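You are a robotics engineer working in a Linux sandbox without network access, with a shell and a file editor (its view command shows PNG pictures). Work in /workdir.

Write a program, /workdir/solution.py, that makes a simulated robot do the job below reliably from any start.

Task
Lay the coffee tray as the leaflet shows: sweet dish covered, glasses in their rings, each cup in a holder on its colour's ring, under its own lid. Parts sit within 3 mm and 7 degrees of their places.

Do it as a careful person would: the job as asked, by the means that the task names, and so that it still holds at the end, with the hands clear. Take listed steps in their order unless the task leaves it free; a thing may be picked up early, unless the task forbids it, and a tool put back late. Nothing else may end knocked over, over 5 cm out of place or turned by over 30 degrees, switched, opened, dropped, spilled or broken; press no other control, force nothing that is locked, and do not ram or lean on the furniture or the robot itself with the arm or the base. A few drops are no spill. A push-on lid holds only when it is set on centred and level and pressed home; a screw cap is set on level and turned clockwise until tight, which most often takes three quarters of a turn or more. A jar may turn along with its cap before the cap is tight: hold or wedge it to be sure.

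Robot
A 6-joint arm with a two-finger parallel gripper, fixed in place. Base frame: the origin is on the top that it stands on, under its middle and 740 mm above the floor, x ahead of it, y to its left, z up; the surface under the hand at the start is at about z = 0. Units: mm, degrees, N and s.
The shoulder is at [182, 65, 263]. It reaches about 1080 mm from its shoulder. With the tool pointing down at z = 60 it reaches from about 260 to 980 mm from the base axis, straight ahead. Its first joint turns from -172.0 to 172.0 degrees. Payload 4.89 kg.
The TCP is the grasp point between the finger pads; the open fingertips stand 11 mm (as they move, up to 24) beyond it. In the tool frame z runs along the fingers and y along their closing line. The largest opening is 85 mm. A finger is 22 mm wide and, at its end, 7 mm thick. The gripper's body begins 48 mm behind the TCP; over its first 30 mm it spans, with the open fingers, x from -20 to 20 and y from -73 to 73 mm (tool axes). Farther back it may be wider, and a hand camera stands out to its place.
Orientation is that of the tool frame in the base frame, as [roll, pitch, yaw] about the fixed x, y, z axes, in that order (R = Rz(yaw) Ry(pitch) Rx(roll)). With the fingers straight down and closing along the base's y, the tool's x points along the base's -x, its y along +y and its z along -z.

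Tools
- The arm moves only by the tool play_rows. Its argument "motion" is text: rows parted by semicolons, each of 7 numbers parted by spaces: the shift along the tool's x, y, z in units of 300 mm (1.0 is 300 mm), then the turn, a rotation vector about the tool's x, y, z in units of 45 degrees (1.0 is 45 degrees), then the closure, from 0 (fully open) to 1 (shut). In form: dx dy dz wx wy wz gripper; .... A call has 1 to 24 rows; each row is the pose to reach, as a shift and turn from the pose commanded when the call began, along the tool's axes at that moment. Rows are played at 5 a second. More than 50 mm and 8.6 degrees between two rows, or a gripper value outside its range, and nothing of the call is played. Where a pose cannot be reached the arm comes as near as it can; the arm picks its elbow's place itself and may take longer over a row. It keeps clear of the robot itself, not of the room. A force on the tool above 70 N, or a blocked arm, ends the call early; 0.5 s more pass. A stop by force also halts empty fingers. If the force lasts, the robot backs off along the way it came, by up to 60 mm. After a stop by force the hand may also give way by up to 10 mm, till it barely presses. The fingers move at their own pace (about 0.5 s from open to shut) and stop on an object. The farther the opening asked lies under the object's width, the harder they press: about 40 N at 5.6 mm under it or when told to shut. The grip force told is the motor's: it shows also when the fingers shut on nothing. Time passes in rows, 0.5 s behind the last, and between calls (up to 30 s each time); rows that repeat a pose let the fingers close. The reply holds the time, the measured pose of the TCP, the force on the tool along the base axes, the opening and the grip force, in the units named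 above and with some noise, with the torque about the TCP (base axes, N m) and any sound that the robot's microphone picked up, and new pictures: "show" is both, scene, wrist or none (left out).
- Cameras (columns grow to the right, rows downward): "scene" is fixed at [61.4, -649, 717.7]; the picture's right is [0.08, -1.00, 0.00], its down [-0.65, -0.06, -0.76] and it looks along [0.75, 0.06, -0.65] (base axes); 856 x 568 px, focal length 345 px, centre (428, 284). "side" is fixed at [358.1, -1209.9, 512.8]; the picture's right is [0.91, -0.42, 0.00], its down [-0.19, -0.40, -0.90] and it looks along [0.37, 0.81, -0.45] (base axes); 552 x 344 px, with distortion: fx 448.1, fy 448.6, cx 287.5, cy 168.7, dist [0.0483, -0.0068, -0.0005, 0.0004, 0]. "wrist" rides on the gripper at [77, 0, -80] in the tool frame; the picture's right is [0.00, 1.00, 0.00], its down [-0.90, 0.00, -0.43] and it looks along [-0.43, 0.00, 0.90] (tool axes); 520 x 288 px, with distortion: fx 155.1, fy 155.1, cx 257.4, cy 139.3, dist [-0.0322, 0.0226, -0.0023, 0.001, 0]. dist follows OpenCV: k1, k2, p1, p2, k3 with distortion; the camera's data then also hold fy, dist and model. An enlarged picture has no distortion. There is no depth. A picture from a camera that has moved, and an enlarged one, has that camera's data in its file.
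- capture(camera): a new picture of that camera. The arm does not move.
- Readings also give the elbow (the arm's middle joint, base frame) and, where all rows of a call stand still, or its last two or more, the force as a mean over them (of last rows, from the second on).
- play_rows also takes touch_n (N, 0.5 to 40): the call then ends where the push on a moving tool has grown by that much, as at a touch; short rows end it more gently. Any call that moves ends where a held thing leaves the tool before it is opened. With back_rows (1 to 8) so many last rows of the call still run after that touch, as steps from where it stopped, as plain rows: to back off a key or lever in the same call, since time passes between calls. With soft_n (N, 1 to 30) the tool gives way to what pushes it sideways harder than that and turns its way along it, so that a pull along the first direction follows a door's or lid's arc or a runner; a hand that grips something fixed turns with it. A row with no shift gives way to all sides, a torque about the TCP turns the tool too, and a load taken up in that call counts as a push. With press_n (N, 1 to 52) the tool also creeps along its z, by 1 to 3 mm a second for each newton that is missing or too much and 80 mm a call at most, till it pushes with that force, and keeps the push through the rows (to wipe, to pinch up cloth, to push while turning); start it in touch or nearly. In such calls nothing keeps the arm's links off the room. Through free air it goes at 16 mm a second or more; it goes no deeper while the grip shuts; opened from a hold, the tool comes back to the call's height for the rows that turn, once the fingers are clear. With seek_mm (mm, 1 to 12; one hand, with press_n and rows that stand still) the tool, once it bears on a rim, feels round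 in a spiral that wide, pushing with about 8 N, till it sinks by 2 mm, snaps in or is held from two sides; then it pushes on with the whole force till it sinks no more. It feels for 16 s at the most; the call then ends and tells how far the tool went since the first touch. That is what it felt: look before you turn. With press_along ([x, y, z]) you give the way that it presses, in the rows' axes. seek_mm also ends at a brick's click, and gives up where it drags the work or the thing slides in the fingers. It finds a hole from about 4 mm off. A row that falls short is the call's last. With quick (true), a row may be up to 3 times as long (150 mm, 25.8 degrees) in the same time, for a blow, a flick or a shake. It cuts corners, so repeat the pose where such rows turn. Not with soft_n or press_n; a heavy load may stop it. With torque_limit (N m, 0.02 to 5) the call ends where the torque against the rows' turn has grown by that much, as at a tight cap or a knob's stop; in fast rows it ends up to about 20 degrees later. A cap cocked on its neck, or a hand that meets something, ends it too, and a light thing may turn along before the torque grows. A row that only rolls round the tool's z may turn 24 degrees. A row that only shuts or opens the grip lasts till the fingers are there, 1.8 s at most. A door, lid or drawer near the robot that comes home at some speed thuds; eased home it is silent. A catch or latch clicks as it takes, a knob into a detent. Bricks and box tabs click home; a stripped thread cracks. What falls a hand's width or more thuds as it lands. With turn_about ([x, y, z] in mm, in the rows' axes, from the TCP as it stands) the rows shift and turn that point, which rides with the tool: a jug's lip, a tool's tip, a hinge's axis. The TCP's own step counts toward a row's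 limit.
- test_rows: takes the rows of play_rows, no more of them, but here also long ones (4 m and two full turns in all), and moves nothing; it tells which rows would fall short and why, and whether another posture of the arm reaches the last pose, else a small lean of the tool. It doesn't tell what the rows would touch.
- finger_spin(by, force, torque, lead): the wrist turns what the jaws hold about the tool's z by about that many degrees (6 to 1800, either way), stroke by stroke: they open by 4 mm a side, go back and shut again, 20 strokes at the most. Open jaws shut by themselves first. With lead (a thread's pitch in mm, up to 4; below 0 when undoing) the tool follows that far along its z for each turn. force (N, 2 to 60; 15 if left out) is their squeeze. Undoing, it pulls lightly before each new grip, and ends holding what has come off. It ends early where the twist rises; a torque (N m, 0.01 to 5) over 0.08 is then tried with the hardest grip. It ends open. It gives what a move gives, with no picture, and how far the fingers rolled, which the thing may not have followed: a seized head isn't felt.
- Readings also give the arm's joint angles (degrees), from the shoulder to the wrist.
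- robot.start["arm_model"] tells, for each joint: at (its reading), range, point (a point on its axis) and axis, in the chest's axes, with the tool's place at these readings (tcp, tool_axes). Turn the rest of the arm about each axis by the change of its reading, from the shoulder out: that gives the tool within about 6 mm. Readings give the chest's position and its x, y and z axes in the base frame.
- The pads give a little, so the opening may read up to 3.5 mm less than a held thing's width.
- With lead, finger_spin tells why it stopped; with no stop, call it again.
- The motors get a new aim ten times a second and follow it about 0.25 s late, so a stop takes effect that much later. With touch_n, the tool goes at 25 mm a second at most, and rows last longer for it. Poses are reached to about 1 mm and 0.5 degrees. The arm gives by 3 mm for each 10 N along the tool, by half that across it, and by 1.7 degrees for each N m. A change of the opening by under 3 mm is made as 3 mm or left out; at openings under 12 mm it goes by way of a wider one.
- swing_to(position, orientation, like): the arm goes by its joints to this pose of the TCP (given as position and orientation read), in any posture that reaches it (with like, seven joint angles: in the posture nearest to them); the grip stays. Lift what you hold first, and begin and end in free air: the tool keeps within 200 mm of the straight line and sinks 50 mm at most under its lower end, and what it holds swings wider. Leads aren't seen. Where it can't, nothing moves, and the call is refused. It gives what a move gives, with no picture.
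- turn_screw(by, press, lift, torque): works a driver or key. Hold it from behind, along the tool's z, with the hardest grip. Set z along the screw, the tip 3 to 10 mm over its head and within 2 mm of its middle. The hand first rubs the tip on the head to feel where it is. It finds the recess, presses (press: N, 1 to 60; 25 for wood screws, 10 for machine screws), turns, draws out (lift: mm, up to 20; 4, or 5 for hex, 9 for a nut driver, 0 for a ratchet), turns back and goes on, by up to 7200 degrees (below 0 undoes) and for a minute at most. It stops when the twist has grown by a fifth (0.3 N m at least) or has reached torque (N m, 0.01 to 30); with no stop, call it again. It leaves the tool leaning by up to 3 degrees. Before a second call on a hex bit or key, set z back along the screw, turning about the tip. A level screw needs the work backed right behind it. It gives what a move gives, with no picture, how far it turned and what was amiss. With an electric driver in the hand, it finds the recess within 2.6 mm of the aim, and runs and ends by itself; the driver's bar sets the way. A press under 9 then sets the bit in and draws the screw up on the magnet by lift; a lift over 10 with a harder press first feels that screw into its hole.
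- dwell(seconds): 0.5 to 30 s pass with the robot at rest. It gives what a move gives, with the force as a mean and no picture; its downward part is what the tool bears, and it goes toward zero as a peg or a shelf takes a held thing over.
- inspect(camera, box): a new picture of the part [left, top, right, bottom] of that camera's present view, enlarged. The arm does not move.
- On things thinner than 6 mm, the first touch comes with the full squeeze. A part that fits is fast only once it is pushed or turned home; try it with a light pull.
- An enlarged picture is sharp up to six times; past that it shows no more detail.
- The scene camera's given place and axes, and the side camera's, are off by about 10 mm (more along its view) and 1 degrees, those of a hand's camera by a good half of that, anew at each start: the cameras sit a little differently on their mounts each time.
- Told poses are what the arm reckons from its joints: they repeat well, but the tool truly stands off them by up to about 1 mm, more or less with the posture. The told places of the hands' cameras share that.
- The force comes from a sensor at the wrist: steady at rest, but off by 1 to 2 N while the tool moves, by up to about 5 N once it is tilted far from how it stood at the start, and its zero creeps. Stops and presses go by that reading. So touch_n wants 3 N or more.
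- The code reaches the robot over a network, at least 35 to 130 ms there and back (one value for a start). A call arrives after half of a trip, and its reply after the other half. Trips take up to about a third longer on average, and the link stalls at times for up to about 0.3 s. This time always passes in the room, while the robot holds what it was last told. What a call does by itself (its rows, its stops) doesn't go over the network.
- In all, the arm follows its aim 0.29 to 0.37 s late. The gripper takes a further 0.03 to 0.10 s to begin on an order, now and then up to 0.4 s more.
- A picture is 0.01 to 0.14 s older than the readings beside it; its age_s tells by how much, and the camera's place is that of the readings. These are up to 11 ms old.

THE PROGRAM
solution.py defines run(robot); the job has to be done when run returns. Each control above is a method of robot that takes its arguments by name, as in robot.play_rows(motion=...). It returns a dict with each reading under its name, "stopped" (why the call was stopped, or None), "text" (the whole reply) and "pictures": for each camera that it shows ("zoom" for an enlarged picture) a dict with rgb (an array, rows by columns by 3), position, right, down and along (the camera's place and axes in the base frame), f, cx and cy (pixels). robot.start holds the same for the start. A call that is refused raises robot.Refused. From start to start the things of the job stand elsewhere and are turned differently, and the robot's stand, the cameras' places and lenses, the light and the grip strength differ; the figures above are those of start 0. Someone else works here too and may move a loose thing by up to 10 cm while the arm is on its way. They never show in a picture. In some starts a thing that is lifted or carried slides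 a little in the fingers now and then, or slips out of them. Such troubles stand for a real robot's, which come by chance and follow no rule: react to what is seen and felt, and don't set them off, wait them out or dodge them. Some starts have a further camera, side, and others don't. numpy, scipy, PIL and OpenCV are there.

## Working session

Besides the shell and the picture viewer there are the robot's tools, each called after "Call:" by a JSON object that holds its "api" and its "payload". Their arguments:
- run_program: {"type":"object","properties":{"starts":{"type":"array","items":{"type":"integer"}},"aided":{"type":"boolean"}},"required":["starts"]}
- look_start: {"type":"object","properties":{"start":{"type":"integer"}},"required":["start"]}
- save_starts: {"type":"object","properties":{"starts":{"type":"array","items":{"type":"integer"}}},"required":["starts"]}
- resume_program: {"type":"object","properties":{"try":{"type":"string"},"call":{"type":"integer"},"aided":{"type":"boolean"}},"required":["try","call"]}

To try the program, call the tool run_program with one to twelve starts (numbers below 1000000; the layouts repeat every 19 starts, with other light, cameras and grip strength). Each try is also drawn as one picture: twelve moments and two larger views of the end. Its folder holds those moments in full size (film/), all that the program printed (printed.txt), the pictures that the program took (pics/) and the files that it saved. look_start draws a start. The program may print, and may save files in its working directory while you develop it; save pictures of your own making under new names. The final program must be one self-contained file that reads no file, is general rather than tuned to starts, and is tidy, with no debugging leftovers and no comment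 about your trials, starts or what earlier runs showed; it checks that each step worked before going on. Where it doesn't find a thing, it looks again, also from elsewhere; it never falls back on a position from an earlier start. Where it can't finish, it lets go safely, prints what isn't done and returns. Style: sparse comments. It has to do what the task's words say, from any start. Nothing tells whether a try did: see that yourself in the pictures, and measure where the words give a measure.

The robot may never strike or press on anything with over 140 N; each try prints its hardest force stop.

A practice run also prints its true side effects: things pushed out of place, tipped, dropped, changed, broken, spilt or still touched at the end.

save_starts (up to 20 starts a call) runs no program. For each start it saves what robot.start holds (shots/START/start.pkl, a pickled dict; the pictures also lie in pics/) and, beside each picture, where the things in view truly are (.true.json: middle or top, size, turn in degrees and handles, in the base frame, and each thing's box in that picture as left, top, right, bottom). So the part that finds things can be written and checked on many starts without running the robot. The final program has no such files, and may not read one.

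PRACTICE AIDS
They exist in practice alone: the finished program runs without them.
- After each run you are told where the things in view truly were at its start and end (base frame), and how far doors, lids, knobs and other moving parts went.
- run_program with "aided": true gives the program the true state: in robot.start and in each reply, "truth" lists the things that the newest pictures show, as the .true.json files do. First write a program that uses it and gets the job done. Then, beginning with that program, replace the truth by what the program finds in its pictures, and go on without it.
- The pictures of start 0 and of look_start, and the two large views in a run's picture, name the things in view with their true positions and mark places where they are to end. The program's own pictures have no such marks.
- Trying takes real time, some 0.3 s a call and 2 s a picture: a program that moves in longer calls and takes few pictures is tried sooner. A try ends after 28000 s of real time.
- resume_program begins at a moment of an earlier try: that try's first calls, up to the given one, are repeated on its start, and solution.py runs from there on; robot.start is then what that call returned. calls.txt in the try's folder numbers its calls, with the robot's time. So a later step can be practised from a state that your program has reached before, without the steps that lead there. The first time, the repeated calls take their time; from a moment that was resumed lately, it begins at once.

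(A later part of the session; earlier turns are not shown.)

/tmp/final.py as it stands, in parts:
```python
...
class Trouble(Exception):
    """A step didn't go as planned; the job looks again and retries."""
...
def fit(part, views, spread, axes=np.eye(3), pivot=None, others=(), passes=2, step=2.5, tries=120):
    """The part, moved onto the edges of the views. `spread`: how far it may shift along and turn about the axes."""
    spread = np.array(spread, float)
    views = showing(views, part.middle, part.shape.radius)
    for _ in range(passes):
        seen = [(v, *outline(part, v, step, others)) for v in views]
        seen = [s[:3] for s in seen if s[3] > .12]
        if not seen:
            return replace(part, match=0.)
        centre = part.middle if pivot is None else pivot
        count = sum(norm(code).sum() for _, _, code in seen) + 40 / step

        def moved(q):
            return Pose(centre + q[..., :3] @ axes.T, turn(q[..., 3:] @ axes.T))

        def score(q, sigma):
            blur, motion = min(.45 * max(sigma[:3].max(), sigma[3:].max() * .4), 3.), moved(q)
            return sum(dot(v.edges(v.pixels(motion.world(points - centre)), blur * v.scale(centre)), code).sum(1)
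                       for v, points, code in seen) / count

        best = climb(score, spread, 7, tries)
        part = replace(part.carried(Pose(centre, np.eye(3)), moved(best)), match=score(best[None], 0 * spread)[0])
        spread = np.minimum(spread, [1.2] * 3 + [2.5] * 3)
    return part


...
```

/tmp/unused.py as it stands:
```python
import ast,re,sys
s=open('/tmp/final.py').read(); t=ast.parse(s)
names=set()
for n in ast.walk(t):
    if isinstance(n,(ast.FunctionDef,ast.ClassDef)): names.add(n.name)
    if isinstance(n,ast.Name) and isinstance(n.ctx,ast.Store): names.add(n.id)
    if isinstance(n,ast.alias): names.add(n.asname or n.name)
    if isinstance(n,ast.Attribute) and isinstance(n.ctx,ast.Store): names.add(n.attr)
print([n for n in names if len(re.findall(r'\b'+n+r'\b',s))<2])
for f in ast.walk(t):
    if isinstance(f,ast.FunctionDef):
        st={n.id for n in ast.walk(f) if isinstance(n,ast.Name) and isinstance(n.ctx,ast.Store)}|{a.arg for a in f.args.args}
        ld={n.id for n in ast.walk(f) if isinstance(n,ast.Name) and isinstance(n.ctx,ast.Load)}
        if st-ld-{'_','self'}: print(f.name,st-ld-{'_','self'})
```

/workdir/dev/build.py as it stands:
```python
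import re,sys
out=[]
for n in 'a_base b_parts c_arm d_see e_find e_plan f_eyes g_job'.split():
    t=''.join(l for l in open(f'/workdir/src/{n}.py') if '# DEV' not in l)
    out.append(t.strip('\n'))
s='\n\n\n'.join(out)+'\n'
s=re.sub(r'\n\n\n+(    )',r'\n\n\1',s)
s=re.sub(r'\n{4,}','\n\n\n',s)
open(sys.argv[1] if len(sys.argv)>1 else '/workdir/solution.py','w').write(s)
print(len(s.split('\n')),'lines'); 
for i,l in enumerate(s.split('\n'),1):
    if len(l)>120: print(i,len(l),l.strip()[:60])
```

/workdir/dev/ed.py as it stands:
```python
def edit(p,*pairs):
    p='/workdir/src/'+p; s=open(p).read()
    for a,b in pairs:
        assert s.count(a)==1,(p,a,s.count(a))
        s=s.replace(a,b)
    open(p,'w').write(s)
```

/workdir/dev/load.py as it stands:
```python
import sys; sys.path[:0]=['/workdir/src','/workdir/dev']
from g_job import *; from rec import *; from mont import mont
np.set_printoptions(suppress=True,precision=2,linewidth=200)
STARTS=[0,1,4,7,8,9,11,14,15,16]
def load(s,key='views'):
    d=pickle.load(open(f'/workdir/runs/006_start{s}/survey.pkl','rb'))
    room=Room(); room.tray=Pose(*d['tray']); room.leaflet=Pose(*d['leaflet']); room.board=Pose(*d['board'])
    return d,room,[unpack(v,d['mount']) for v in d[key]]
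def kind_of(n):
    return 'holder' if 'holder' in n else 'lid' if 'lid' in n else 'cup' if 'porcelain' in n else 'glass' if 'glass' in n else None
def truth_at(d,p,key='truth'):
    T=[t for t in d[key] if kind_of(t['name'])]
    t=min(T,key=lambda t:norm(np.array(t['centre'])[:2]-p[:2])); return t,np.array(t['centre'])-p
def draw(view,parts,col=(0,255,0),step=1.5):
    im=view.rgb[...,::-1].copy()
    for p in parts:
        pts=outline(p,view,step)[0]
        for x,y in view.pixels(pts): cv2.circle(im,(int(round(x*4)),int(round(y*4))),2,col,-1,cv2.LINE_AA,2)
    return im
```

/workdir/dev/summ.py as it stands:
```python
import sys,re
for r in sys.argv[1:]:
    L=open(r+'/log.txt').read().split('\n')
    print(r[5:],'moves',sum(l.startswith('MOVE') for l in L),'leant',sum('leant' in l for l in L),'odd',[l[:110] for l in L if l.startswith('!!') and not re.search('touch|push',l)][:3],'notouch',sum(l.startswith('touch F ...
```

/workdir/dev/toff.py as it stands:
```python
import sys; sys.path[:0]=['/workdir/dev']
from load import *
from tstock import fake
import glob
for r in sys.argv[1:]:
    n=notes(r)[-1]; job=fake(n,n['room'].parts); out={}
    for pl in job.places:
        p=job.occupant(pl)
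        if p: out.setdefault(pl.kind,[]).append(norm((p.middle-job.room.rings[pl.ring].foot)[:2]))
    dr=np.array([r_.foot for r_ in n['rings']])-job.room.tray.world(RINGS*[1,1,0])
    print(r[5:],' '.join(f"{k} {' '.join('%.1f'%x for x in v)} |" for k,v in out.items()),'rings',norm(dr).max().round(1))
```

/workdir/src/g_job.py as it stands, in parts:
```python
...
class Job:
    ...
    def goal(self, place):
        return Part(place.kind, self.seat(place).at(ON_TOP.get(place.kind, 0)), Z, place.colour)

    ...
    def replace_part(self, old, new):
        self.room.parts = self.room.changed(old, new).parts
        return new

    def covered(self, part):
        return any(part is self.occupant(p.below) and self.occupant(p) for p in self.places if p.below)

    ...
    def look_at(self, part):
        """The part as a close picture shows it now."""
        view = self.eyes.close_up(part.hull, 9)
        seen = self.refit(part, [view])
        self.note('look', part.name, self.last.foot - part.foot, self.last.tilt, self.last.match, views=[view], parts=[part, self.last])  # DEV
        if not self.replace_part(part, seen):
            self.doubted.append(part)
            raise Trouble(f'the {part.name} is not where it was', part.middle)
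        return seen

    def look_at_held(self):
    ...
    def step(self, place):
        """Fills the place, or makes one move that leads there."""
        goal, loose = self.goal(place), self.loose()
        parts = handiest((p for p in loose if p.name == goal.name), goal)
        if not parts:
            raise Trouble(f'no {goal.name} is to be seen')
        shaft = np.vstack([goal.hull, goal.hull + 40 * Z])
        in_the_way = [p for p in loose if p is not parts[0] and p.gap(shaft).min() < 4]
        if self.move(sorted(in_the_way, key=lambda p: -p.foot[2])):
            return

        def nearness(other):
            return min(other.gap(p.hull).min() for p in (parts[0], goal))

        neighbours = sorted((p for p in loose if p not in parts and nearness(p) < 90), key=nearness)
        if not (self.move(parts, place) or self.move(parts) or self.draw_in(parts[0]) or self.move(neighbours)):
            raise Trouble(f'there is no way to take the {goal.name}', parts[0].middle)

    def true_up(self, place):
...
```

Call:
{"api": "run_program", "payload": {"starts": [200,201,202,203,204,205,206,207,208]}}

```text
start 200: the program ran to its end; ended at 736 s after 535 calls; force stops 0; side effects: none; picture: runs/041_start200/film.png
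truly, at the start (base frame, mm): coffee tray middle [583.0, -315.0, 19.0], turned 45.0 degrees; cup holder middle [372.0, -522.0, 35.0], turned 48.0 degrees; blue porcelain cup middle [694.0, -18.0, 36.0], turned -145.0 degrees; blue cup lid middle [406.0, -727.0, 34.0], turned 170.0 degrees; small water glass middle [261.0, -472.0, 45.0], turned 147.0 degrees; cup holder middle [852.0, -268.0, 35.0], turned 138.0 degrees; red porcelain cup middle [357.0, -400.0, 36.0], turned 62.0 degrees; red cup lid middle [798.0, -347.0, 34.0], turned -87.0 degrees; small water glass middle [472.0, -638.0, 45.0], turned 80.0 degrees; cup holder middle [502.0, -552.0, 35.0], turned 13.0 degrees; green porcelain cup middle [777.0, 19.0, 36.0], turned 71.0 degrees; green cup lid middle [306.0, -619.0, 34.0], turned 40.0 degrees; small water glass middle [669.0, -92.0, 45.0], turned 45.0 degrees; cup holder middle [733.0, -156.0, 35.0], turned 45.0 degrees; yellow porcelain cup middle [238.0, -548.0, 36.0], turned 152.0 degrees; yellow cup lid middle [793.0, -95.0, 34.0], turned 45.0 degrees
truly, at the end (base frame, mm): coffee tray middle [583.0, -315.0, 19.0], turned 45.0 degrees; cup holder middle [549.0, -440.0, 39.0], turned 82.0 degrees; blue porcelain cup middle [549.0, -439.0, 53.0], turned 177.0 degrees; blue cup lid middle [548.0, -439.0, 93.0], turned -168.0 degrees; small water glass middle [613.0, -186.0, 49.0], turned -146.0 degrees; cup holder middle [708.0, -280.0, 39.0], turned 129.0 degrees; red porcelain cup middle [601.0, -387.0, 53.0], turned 83.0 degrees; red cup lid middle [600.0, -387.0, 93.0], turned -102.0 degrees; small water glass middle [454.0, -344.0, 49.0], turned 109.0 degrees; cup holder middle [602.0, -386.0, 39.0], turned 21.0 degrees; green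 porcelain cup middle [654.0, -333.0, 53.0], turned 41.0 degrees; green cup lid middle [655.0, -333.0, 93.0], turned 78.0 degrees; small water glass middle [507.0, -291.0, 49.0], turned 16.0 degrees; cup holder middle [655.0, -334.0, 39.0], turned 59.0 degrees; yellow porcelain cup middle [708.0, -280.0, 53.0], turned -156.0 degrees; yellow cup lid middle [708.0, -279.0, 93.0], turned 30.0 degrees
stopped in row 5: the held thing left the tool; the commanded pose is now the measured one
the glass slipped out
the holder is not where it was
the tray is laid
real 828 cpu 65 ['251', '169']

start 201: the program ran to its end; ended at 789 s after 543 calls; force stops 0; side effects: none; picture: runs/041_start201/film.png
truly, at the start (base frame, mm): coffee tray middle [654.0, -315.0, 19.0], turned 45.0 degrees; cup holder middle [310.0, -540.0, 35.0], turned -118.0 degrees; blue porcelain cup middle [724.0, 25.0, 23.0], turned -169.0 degrees; blue cup lid middle [665.0, -556.0, 34.0], turned 59.0 degrees; small water glass middle [397.0, -468.0, 45.0], turned 179.0 degrees; cup holder middle [913.0, -293.0, 35.0], turned 142.0 degrees; red porcelain cup middle [735.0, -480.0, 36.0], turned -60.0 degrees; red cup lid middle [837.0, -382.0, 34.0], turned 175.0 degrees; small water glass middle [513.0, -677.0, 45.0], turned 62.0 degrees; cup holder middle [363.0, -602.0, 35.0], turned -56.0 degrees; green porcelain cup middle [991.0, -223.0, 36.0], turned -73.0 degrees; green cup lid middle [316.0, -430.0, 28.0], turned -127.0 degrees; small water glass middle [747.0, -108.0, 45.0], turned 133.0 degrees; cup holder middle [803.0, -156.0, 35.0], turned 45.0 degrees; yellow porcelain cup middle [456.0, -544.0, 36.0], turned 40.0 degrees; yellow cup lid middle [864.0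, -95.0, 34.0], turned 45.0 degrees
truly, at the end (base frame, mm): coffee tray middle [654.0, -315.0, 19.0], turned 45.0 degrees; cup holder middle [778.0, -281.0, 39.0], turned -74.0 degrees; blue porcelain cup middle [620.0, -441.0, 53.0], turned -146.0 degrees; blue cup lid middle [621.0, -441.0, 93.0], turned 59.0 degrees; small water glass middle [631.0, -239.0, 49.0], turned 164.0 degrees; cup holder middle [673.0, -386.0, 39.0], turned 142.0 degrees; red porcelain cup middle [673.0, -387.0, 53.0], turned -60.0 degrees; red cup lid middle [674.0, -387.0, 93.0], turned 168.0 degrees; small water glass middle [525.0, -344.0, 49.0], turned 77.0 degrees; cup holder middle [620.0, -440.0, 39.0], turned -34.0 degrees; green porcelain cup middle [726.0, -334.0, 53.0], turned -65.0 degrees; green cup lid middle [725.0, -333.0, 93.0], turned -81.0 degrees; small water glass middle [577.0, -293.0, 49.0], turned 109.0 degrees; cup holder middle [725.0, -333.0, 39.0], turned -22.0 degrees; yellow porcelain cup middle [777.0, -282.0, 53.0], turned 70.0 degrees; yellow cup lid middle [778.0, -281.0, 93.0], turned 30.0 degrees
stopped in row 5: the held thing left the tool; the commanded pose is now the measured one
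the holder slipped out
the tray is laid
real 929 cpu 102 ['257', '173']

start 202: the program ran to its end; ended at 679 s after 500 calls; force stops 0; side effects: none; picture: runs/041_start202/film.png
truly, at the start (base frame, mm): coffee tray middle [619.0, -279.0, 19.0], turned 45.0 degrees; cup holder middle [329.0, -387.0, 35.0], turned 21.0 degrees; blue porcelain cup middle [883.0, -132.0, 36.0], turned -63.0 degrees; blue cup lid middle [399.0, -489.0, 34.0], turned 45.0 degrees; small water glass middle [496.0, -498.0, 45.0], turned 176.0 degrees; cup holder middle [979.0, -169.0, 35.0], turned -144.0 degrees; red porcelain cup middle [595.0, -532.0, 36.0], turned -166.0 degrees; red cup lid middle [861.0, -269.0, 34.0], turned -42.0 degrees; small water glass middle [438.0, -669.0, 45.0], turned 154.0 degrees; cup holder middle [338.0, -550.0, 35.0], turned 45.0 degrees; green porcelain cup middle [765.0, 7.0, 36.0], turned 53.0 degrees; green cup lid middle [429.0, -573.0, 34.0], turned -163.0 degrees; small water glass middle [704.0, -57.0, 45.0], turned 45.0 degrees; cup holder middle [768.0, -120.0, 35.0], turned 45.0 degrees; yellow porcelain cup middle [523.0, -629.0, 36.0], turned -75.0 degrees; yellow cup lid middle [872.0, -29.0, 34.0], turned -44.0 degrees
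truly, at the end (base frame, mm): coffee tray middle [619.0, -279.0, 19.0], turned 45.0 degrees; cup holder middle [690.0, -299.0, 39.0], turned 6.0 degrees; blue porcelain cup middle [584.0, -403.0, 53.0], turned -94.0 degrees; blue cup lid middle [584.0, -405.0, 93.0], turned 67.0 degrees; small water glass middle [543.0, -256.0, 49.0], turned 154.0 degrees; cup holder middle [743.0, -246.0, 39.0], turned -114.0 degrees; red porcelain cup middle [637.0, -352.0, 53.0], turned -152.0 degrees; red cup lid middle [637.0, -351.0, 93.0], turned -57.0 degrees; small water glass middle [490.0, -310.0, 49.0], turned 177.0 degrees; cup holder middle [584.0, -404.0, 39.0], turned 75.0 degrees; green porcelain cup middle [690.0, -298.0, 53.0], turned 31.0 degrees; green cup lid middle [690.0, -298.0, 93.0], turned -133.0 degrees; small water glass middle [595.0, -203.0, 49.0], turned 53.0 degrees; cup holder middle [637.0, -351.0, 39.0], turned 38.0 degrees; yellow porcelain cup middle [742.0, -245.0, 53.0], turned -45.0 degrees; yellow cup lid middle [743.0, -244.0, 93.0], turned -66.0 degrees
the cover is not where it was
the tray is laid
real 796 cpu 64 ['252', '177']

start 203: the program ran to its end; ended at 739 s after 546 calls; force stops 0; side effects: none; picture: runs/041_start203/film.png
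truly, at the start (base frame, mm): coffee tray middle [654.0, -315.0, 19.0], turned 45.0 degrees; cup holder middle [431.0, -400.0, 35.0], turned 45.0 degrees; blue porcelain cup middle [868.0, -337.0, 36.0], turned -130.0 degrees; blue cup lid middle [541.0, -655.0, 34.0], turned 30.0 degrees; small water glass middle [361.0, -491.0, 45.0], turned 3.0 degrees; cup holder middle [1051.0, -160.0, 35.0], turned -176.0 degrees; red porcelain cup middle [470.0, -506.0, 36.0], turned 176.0 degrees; red cup lid middle [880.0, -230.0, 34.0], turned 73.0 degrees; small water glass middle [279.0, -525.0, 45.0], turned -49.0 degrees; cup holder middle [396.0, -560.0, 35.0], turned -132.0 degrees; green porcelain cup middle [938.0, -36.0, 36.0], turned 92.0 degrees; green cup lid middle [437.0, -649.0, 34.0], turned 45.0 degrees; small water glass middle [740.0, -92.0, 45.0], turned 45.0 degrees; cup holder middle [815.0, -163.0, 35.0], turned -25.0 degrees; yellow porcelain cup middle [680.0, -540.0, 36.0], turned -24.0 degrees; yellow cup lid middle [788.0, 4.0, 34.0], turned 65.0 degrees
truly, at the end (base frame, mm): coffee tray middle [654.0, -315.0, 19.0], turned 45.0 degrees; cup holder middle [673.0, -387.0, 39.0], turned 81.0 degrees; blue porcelain cup middle [620.0, -439.0, 53.0], turned -145.0 degrees; blue cup lid middle [619.0, -440.0, 93.0], turned 44.0 degrees; small water glass middle [632.0, -239.0, 49.0], turned 100.0 degrees; cup holder middle [779.0, -280.0, 39.0], turned 111.0 degrees; red porcelain cup middle [673.0, -387.0, 53.0], turned -162.0 degrees; red cup lid middle [672.0, -387.0, 93.0], turned 58.0 degrees; small water glass middle [524.0, -345.0, 49.0], turned -20.0 degrees; cup holder middle [620.0, -440.0, 39.0], turned -106.0 degrees; green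 porcelain cup middle [725.0, -333.0, 53.0], turned -112.0 degrees; green cup lid middle [726.0, -333.0, 93.0], turned 72.0 degrees; small water glass middle [579.0, -292.0, 49.0], turned 23.0 degrees; cup holder middle [726.0, -333.0, 39.0], turned -87.0 degrees; yellow porcelain cup middle [779.0, -280.0, 53.0], turned -1.0 degrees; yellow cup lid middle [779.0, -281.0, 93.0], turned 43.0 degrees
stopped in row 5: the held thing left the tool; the commanded pose is now the measured one
the green cup slipped out
the green cup has moved
the tray is laid
real 862 cpu 74 ['252', '170']

start 204: the program ran to its end; ended at 695 s after 491 calls; force stops 0; side effects: none; picture: runs/041_start204/film.png
truly, at the start (base frame, mm): coffee tray middle [654.0, -244.0, 19.0], turned 45.0 degrees; cup holder middle [422.0, -330.0, 35.0], turned -140.0 degrees; blue porcelain cup middle [800.0, 40.0, 36.0], turned 45.0 degrees; blue cup lid middle [453.0, -606.0, 34.0], turned -46.0 degrees; small water glass middle [388.0, -409.0, 45.0], turned -42.0 degrees; cup holder middle [928.0, -88.0, 35.0], turned 45.0 degrees; red porcelain cup middle [472.0, -431.0, 36.0], turned -108.0 degrees; red cup lid middle [955.0, -167.0, 34.0], turned -141.0 degrees; small water glass middle [244.0, -375.0, 18.0], turned -141.0 degrees; cup holder middle [342.0, -505.0, 35.0], turned -174.0 degrees; green porcelain cup middle [925.0, 37.0, 36.0], turned 45.0 degrees; green cup lid middle [641.0, -489.0, 34.0], turned -112.0 degrees; small water glass middle [740.0, -21.0, 45.0], turned 45.0 degrees; cup holder middle [827.0, -112.0, 35.0], turned 176.0 degrees; yellow porcelain cup middle [539.0, -554.0, 36.0], turned -136.0 degrees; yellow cup lid middle [864.0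, -24.0, 34.0], turned 45.0 degrees
truly, at the end (base frame, mm): coffee tray middle [654.0, -244.0, 19.0], turned 45.0 degrees; cup holder middle [674.0, -316.0, 39.0], turned -126.0 degrees; blue porcelain cup middle [620.0, -370.0, 53.0], turned 7.0 degrees; blue cup lid middle [620.0, -370.0, 93.0], turned -23.0 degrees; small water glass middle [630.0, -168.0, 49.0], turned 62.0 degrees; cup holder middle [780.0, -210.0, 39.0], turned 31.0 degrees; red porcelain cup middle [673.0, -315.0, 53.0], turned -86.0 degrees; red cup lid middle [674.0, -315.0, 93.0], turned -163.0 degrees; small water glass middle [685.0, -115.0, 49.0], turned 132.0 degrees; cup holder middle [620.0, -369.0, 39.0], turned -128.0 degrees; green porcelain cup middle [726.0, -262.0, 53.0], turned 22.0 degrees; green cup lid middle [726.0, -262.0, 93.0], turned -97.0 degrees; small water glass middle [578.0, -221.0, 49.0], turned 22.0 degrees; cup holder middle [726.0, -263.0, 39.0], turned -169.0 degrees; yellow porcelain cup middle [779.0, -210.0, 53.0], turned -106.0 degrees; yellow cup lid middle [779.0, -209.0, 93.0], turned 30.0 degrees
the tray is laid
real 814 cpu 71 ['251', '171']

start 205: the program ran to its end; ended at 1119 s after 749 calls; force stops 0; side effects: none; picture: runs/041_start205/film.png
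truly, at the start (base frame, mm): coffee tray middle [725.0, -244.0, 19.0], turned 45.0 degrees; cup holder middle [538.0, -368.0, 35.0], turned 129.0 degrees; blue porcelain cup middle [931.0, -124.0, 36.0], turned -134.0 degrees; blue cup lid middle [607.0, -444.0, 34.0], turned -74.0 degrees; small water glass middle [516.0, -594.0, 45.0], turned -5.0 degrees; cup holder middle [1040.0, -117.0, 35.0], turned -155.0 degrees; red porcelain cup middle [363.0, -352.0, 23.0], turned 74.0 degrees; red cup lid middle [929.0, -269.0, 34.0], turned -86.0 degrees; small water glass middle [492.0, -436.0, 45.0], turned 17.0 degrees; cup holder middle [416.0, -511.0, 35.0], turned -124.0 degrees; green porcelain cup middle [981.0, 35.0, 36.0], turned 129.0 degrees; green cup lid middle [571.0, -644.0, 34.0], turned -150.0 degrees; small water glass middle [810.0, -21.0, 45.0], turned 45.0 degrees; cup holder middle [874.0, -85.0, 35.0], turned 45.0 degrees; yellow porcelain cup middle [646.0, -580.0, 36.0], turned 100.0 degrees; yellow cup lid middle [819.0, 73.0, 28.0], turned 9.0 degrees
truly, at the end (base frame, mm): coffee tray middle [725.0, -244.0, 19.0], turned 45.0 degrees; cup holder middle [743.0, -316.0, 39.0], turned 149.0 degrees; blue porcelain cup middle [691.0, -368.0, 53.0], turned -157.0 degrees; blue cup lid middle [690.0, -369.0, 93.0], turned -66.0 degrees; small water glass middle [596.0, -275.0, 49.0], turned 18.0 degrees; cup holder middle [796.0, -263.0, 39.0], turned -119.0 degrees; red porcelain cup middle [743.0, -315.0, 53.0], turned 138.0 degrees; red cup lid middle [744.0, -316.0, 93.0], turned -93.0 degrees; small water glass middle [703.0, -168.0, 49.0], turned 0.0 degrees; cup holder middle [849.0, -210.0, 39.0], turned -82.0 degrees; green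 porcelain cup middle [797.0, -262.0, 53.0], turned 107.0 degrees; green cup lid middle [798.0, -262.0, 93.0], turned -118.0 degrees; small water glass middle [650.0, -221.0, 49.0], turned 13.0 degrees; cup holder middle [690.0, -369.0, 39.0], turned 15.0 degrees; yellow porcelain cup middle [850.0, -210.0, 53.0], turned 135.0 degrees; yellow cup lid middle [849.0, -211.0, 93.0], turned -105.0 degrees
the dish is not where it was
stopped in row 6: the held thing left the tool; the commanded pose is now the measured one
the glass slipped out
there is no way to take the glass
there is no room for the hand to set the red cup down
the tray is laid
real 1250 cpu 166 ['255', '179']

start 206: the program ran to its end; ended at 848 s after 599 calls; force stops 0; side effects: none; picture: runs/041_start206/film.png
truly, at the start (base frame, mm): coffee tray middle [689.0, -350.0, 19.0], turned 45.0 degrees; cup holder middle [467.0, -436.0, 35.0], turned 45.0 degrees; blue porcelain cup middle [964.0, -311.0, 36.0], turned 120.0 degrees; blue cup lid middle [571.0, -665.0, 34.0], turned 167.0 degrees; small water glass middle [341.0, -429.0, 18.0], turned 42.0 degrees; cup holder middle [998.0, -225.0, 35.0], turned 134.0 degrees; red porcelain cup middle [759.0, -520.0, 36.0], turned 2.0 degrees; red cup lid middle [903.0, -370.0, 34.0], turned 3.0 degrees; small water glass middle [346.0, -581.0, 45.0], turned -53.0 degrees; cup holder middle [429.0, -642.0, 35.0], turned 56.0 degrees; green porcelain cup middle [960.0, -69.0, 36.0], turned 45.0 degrees; green cup lid middle [475.0, -721.0, 34.0], turned -74.0 degrees; small water glass middle [792.0, -144.0, 45.0], turned 114.0 degrees; cup holder middle [839.0, -191.0, 35.0], turned 45.0 degrees; yellow porcelain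 cup middle [268.0, -510.0, 23.0], turned -156.0 degrees; yellow cup lid middle [899.0, -130.0, 34.0], turned 45.0 degrees
truly, at the end (base frame, mm): coffee tray middle [689.0, -350.0, 19.0], turned 45.0 degrees; cup holder middle [708.0, -422.0, 39.0], turned 15.0 degrees; blue porcelain cup middle [654.0, -475.0, 53.0], turned 128.0 degrees; blue cup lid middle [654.0, -475.0, 93.0], turned -178.0 degrees; small water glass middle [560.0, -379.0, 49.0], turned -6.0 degrees; cup holder middle [813.0, -316.0, 39.0], turned 164.0 degrees; red porcelain cup middle [707.0, -423.0, 53.0], turned 2.0 degrees; red cup lid middle [707.0, -423.0, 93.0], turned -12.0 degrees; small water glass middle [666.0, -273.0, 49.0], turned -69.0 degrees; cup holder middle [654.0, -475.0, 39.0], turned 84.0 degrees; green porcelain cup middle [761.0, -369.0, 53.0], turned 53.0 degrees; green cup lid middle [761.0, -369.0, 93.0], turned -44.0 degrees; small water glass middle [613.0, -326.0, 49.0], turned 92.0 degrees; cup holder middle [761.0, -369.0, 39.0], turned 60.0 degrees; yellow porcelain cup middle [814.0, -316.0, 53.0], turned -120.0 degrees; yellow cup lid middle [813.0, -315.0, 93.0], turned 30.0 degrees
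there is no room for the hand to set the green cup down
the tray is laid
real 984 cpu 102 ['255', '170']

start 207: the program ran to its end; ended at 637 s after 488 calls; force stops 0; side effects: none; picture: runs/041_start207/film.png
truly, at the start (base frame, mm): coffee tray middle [654.0, -244.0, 19.0], turned 45.0 degrees; cup holder middle [364.0, -349.0, 35.0], turned -89.0 degrees; blue porcelain cup middle [800.0, 40.0, 36.0], turned 45.0 degrees; blue cup lid middle [486.0, -497.0, 34.0], turned -4.0 degrees; small water glass middle [473.0, -394.0, 45.0], turned 142.0 degrees; cup holder middle [875.0, -255.0, 35.0], turned -15.0 degrees; red porcelain cup middle [627.0, -503.0, 36.0], turned 179.0 degrees; red cup lid middle [929.0, 20.0, 34.0], turned -46.0 degrees; small water glass middle [310.0, -451.0, 45.0], turned 45.0 degrees; cup holder middle [564.0, -578.0, 35.0], turned -5.0 degrees; green porcelain cup middle [861.0, -29.0, 36.0], turned -92.0 degrees; green cup lid middle [459.0, -622.0, 34.0], turned -87.0 degrees; small water glass middle [740.0, -21.0, 45.0], turned 45.0 degrees; cup holder middle [803.0, -85.0, 35.0], turned 45.0 degrees; yellow porcelain cup middle [419.0, -539.0, 36.0], turned 46.0 degrees; yellow cup lid middle [1004.0, -112.0, 34.0], turned -133.0 degrees
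truly, at the end (base frame, mm): coffee tray middle [654.0, -244.0, 19.0], turned 45.0 degrees; cup holder middle [778.0, -210.0, 39.0], turned -51.0 degrees; blue porcelain cup middle [619.0, -368.0, 53.0], turned 7.0 degrees; blue cup lid middle [620.0, -369.0, 93.0], turned 11.0 degrees; small water glass middle [577.0, -221.0, 49.0], turned 165.0 degrees; cup holder middle [673.0, -316.0, 39.0], turned -14.0 degrees; red porcelain cup middle [672.0, -316.0, 53.0], turned -166.0 degrees; red cup lid middle [671.0, -315.0, 93.0], turned -75.0 degrees; small water glass middle [525.0, -275.0, 49.0], turned 75.0 degrees; cup holder middle [620.0, -369.0, 39.0], turned 9.0 degrees; green porcelain cup middle [726.0, -262.0, 53.0], turned -114.0 degrees; green cup lid middle [725.0, -262.0, 93.0], turned -49.0 degrees; small water glass middle [631.0, -168.0, 49.0], turned 83.0 degrees; cup holder middle [726.0, -262.0, 39.0], turned -22.0 degrees; yellow porcelain cup middle [779.0, -210.0, 53.0], turned 91.0 degrees; yellow cup lid middle [779.0, -209.0, 93.0], turned -148.0 degrees
the dish is not where it was
the tray is laid
real 758 cpu 60 ['254', '159']

start 208: the program ran to its end; ended at 659 s after 491 calls; force stops 0; side effects: none; picture: runs/041_start208/film.png
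truly, at the start (base frame, mm): coffee tray middle [619.0, -209.0, 19.0], turned 45.0 degrees; cup holder middle [396.0, -294.0, 35.0], turned 45.0 degrees; blue porcelain cup middle [892.0, -163.0, 36.0], turned 136.0 degrees; blue cup lid middle [380.0, -413.0, 34.0], turned -159.0 degrees; small water glass middle [479.0, -371.0, 45.0], turned -129.0 degrees; cup holder middle [815.0, -267.0, 35.0], turned -49.0 degrees; red porcelain cup middle [689.0, -352.0, 36.0], turned 131.0 degrees; red cup lid middle [866.0, -66.0, 34.0], turned -154.0 degrees; small water glass middle [315.0, -343.0, 45.0], turned 113.0 degrees; cup holder middle [338.0, -479.0, 35.0], turned 45.0 degrees; green porcelain cup middle [855.0, 128.0, 36.0], turned 150.0 degrees; green cup lid middle [397.0, -578.0, 34.0], turned -34.0 degrees; small water glass middle [704.0, 14.0, 45.0], turned 45.0 degrees; cup holder middle [768.0, -50.0, 35.0], turned 45.0 degrees; yellow porcelain cup middle [553.0, -509.0, 36.0], turned 99.0 degrees; yellow cup lid middle [1018.0, -53.0, 34.0], turned -158.0 degrees
truly, at the end (base frame, mm): coffee tray middle [619.0, -209.0, 19.0], turned 45.0 degrees; cup holder middle [585.0, -334.0, 39.0], turned 76.0 degrees; blue porcelain cup middle [584.0, -333.0, 53.0], turned 113.0 degrees; blue cup lid middle [585.0, -333.0, 93.0], turned -137.0 degrees; small water glass middle [542.0, -185.0, 49.0], turned -106.0 degrees; cup holder middle [638.0, -281.0, 39.0], turned -55.0 degrees; red porcelain cup middle [638.0, -281.0, 53.0], turned 131.0 degrees; red cup lid middle [637.0, -281.0, 93.0], turned -177.0 degrees; small water glass middle [490.0, -239.0, 49.0], turned 143.0 degrees; cup holder middle [743.0, -174.0, 39.0], turned 90.0 degrees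; green porcelain cup middle [691.0, -227.0, 53.0], turned 120.0 degrees; green cup lid middle [690.0, -227.0, 93.0], turned 3.0 degrees; small water glass middle [596.0, -133.0, 49.0], turned -37.0 degrees; cup holder middle [691.0, -228.0, 39.0], turned 128.0 degrees; yellow porcelain cup middle [744.0, -173.0, 53.0], turned 129.0 degrees; yellow cup lid middle [744.0, -175.0, 93.0], turned -174.0 degrees
the tray is laid
real 765 cpu 62 ['257', '167']
```

```bash
cd /workdir && python dev/summ.py runs/041_* | cut -c1-200; python dev/toff.py runs/041_* | awk '{m=0; for(i=2;i<=NF-2;i++) if($i+0>m) m=$i; print $1, NF, "max",m}'; grep -v '  refit' runs/041_start205/log.txt | grep 'MOVE\|TROUBLE\|stock' | sed -n 4,26p | cut -c1-130
```

```text
041_start200 moves 21 leant 0 odd ['!! 164 stopped in row 5: the held thing left the tool; the commanded pose is now the measured one [333.7, -468'] notouch 0
041_start201 moves 21 leant 0 odd ['!! 226 stopped in row 5: the held thing left the tool; the commanded pose is now the measured one [814.1, -295'] notouch 0
041_start202 moves 19 leant 0 odd [] notouch 0
041_start203 moves 22 leant 0 odd ['!! 311 stopped in row 5: the held thing left the tool; the commanded pose is now the measured one [881.8, -104'] notouch 0
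041_start204 moves 19 leant 0 odd [] notouch 0
041_start205 moves 26 leant 0 odd ['!! 120 stopped in row 6: the held thing left the tool; the commanded pose is now the measured one [980.5, 49.2'] notouch 0
041_start206 moves 24 leant 0 odd [] notouch 0
041_start207 moves 19 leant 0 odd [] notouch 0
041_start208 moves 19 leant 0 odd [] notouch 0
041_start200 33 max 1.7
041_start201 33 max 1.9
041_start202 33 max 1.6
041_start203 33 max 1.1
041_start204 33 max 1.7
041_start205 33 max 1.1
041_start206 33 max 1.6
041_start207 33 max 1.7
041_start208 33 max 1.5
stock 18 {} #89 t121
MOVE dish [795.3 -380.8 12.0] 0.00 lean 0.00 cost 0.00 True #89 t121
MOVE rake [896.9 111.3 12.0] [1127.8 -26.5 54.2] 30.00 lean 7.00 cost 2.50 #110 t151
TROUBLE stopped in row 6: the held thing left the tool; the commanded pose is now the measured one #120 t165
stock 18 {} #132 t178
MOVE rake [812.7 -20.5 12.0] [1128.1 -25.8 54.2] 30.00 lean 7.00 cost 2.50 #132 t178
stock 18 {} #174 t245
MOVE cover [1057.6 -26.2 12.0] 0.00 lean 28.00 cost 4.00 True #174 t245
MOVE glass [812.1 -23.8 12.0] 0.00 lean 0.00 cost 0.00 True #195 t284
MOVE glass [493.4 -436.0 12.0] 0.00 lean 0.00 cost 0.00 True #216 t311
MOVE glass [517.5 -594.4 12.0] 0.00 lean 0.00 cost 0.00 True #237 t341
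MOVE rake [702.6 -168.1 16.0] [1089.4 -212.6 33.2] 30.00 lean 7.00 cost 2.50 #258 t369
stock 18 {} #295 t424
MOVE glass [539.0 -531.4 12.0] 0.00 lean 0.00 cost 0.00 True #295 t424
MOVE holder [875.1 -85.0 12.0] 0.00 lean 0.00 cost 0.00 False #316 t459
TROUBLE there is no way to take the glass #336 t503
stock 17 {('glass', ''): 1} #350 t538
stock 18 {} #407 t601
MOVE glass [883.1 142.0 17.5] 92.57 lean 40.00 cost 2.60 False #407 t601
MOVE glass [855.2 -32.8 12.0] 0.00 lean 0.00 cost 0.00 True #428 t662
MOVE holder [538.7 -368.9 12.0] 0.00 lean 0.00 cost 0.00 True #449 t687
MOVE holder [1042.1 -117.2 12.0] 0.00 lean 28.00 cost 4.00 True #470 t714
MOVE holder [532.7 -524.1 12.0] 0.00 lean 0.00 cost 0.00 True #491 t746
```

```bash
cd /workdir && python - <<'E'
import sys; sys.path[:0]=['dev']
from ed import edit
edit('g_job.py',
("""        if not self.replace_part(part, seen):
            self.doubted.append(part)
            raise Trouble(f'the {part.name} is not where it was', part.middle)
        return seen
""","""        if not seen:
            self.doubt(part)
            raise Trouble(f'the {part.name} is not where it was', part.middle)
        return self.replace_part(part, seen)
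"""),
("""    def covered(self, part):
""","""    def doubt(self, part):
        \"\"\"Forgets the part, so that it has to be found anew.\"\"\"
        self.replace_part(part, None)
        self.doubted.append(part)

    def covered(self, part):
"""),
("""            raise Trouble(f'there is no way to take the {goal.name}', parts[0].middle)
""","""            self.doubt(parts[0])
            raise Trouble(f'there is no way to take the {goal.name}', parts[0].middle)
"""))
E
python dev/build.py && cp solution.py /tmp/final.py && cp solution.py dev/final_v2.py && python /tmp/unused.py; grep -c 'DEV\|note(\|open(\|pickle\|truth\|sys\.' solution.py; md5sum solution.py
```

```text
1859 lines
['__len__', '__getitem__']
0
5dc490841a713c8d4a3cd6bedf684fef  solution.py
```

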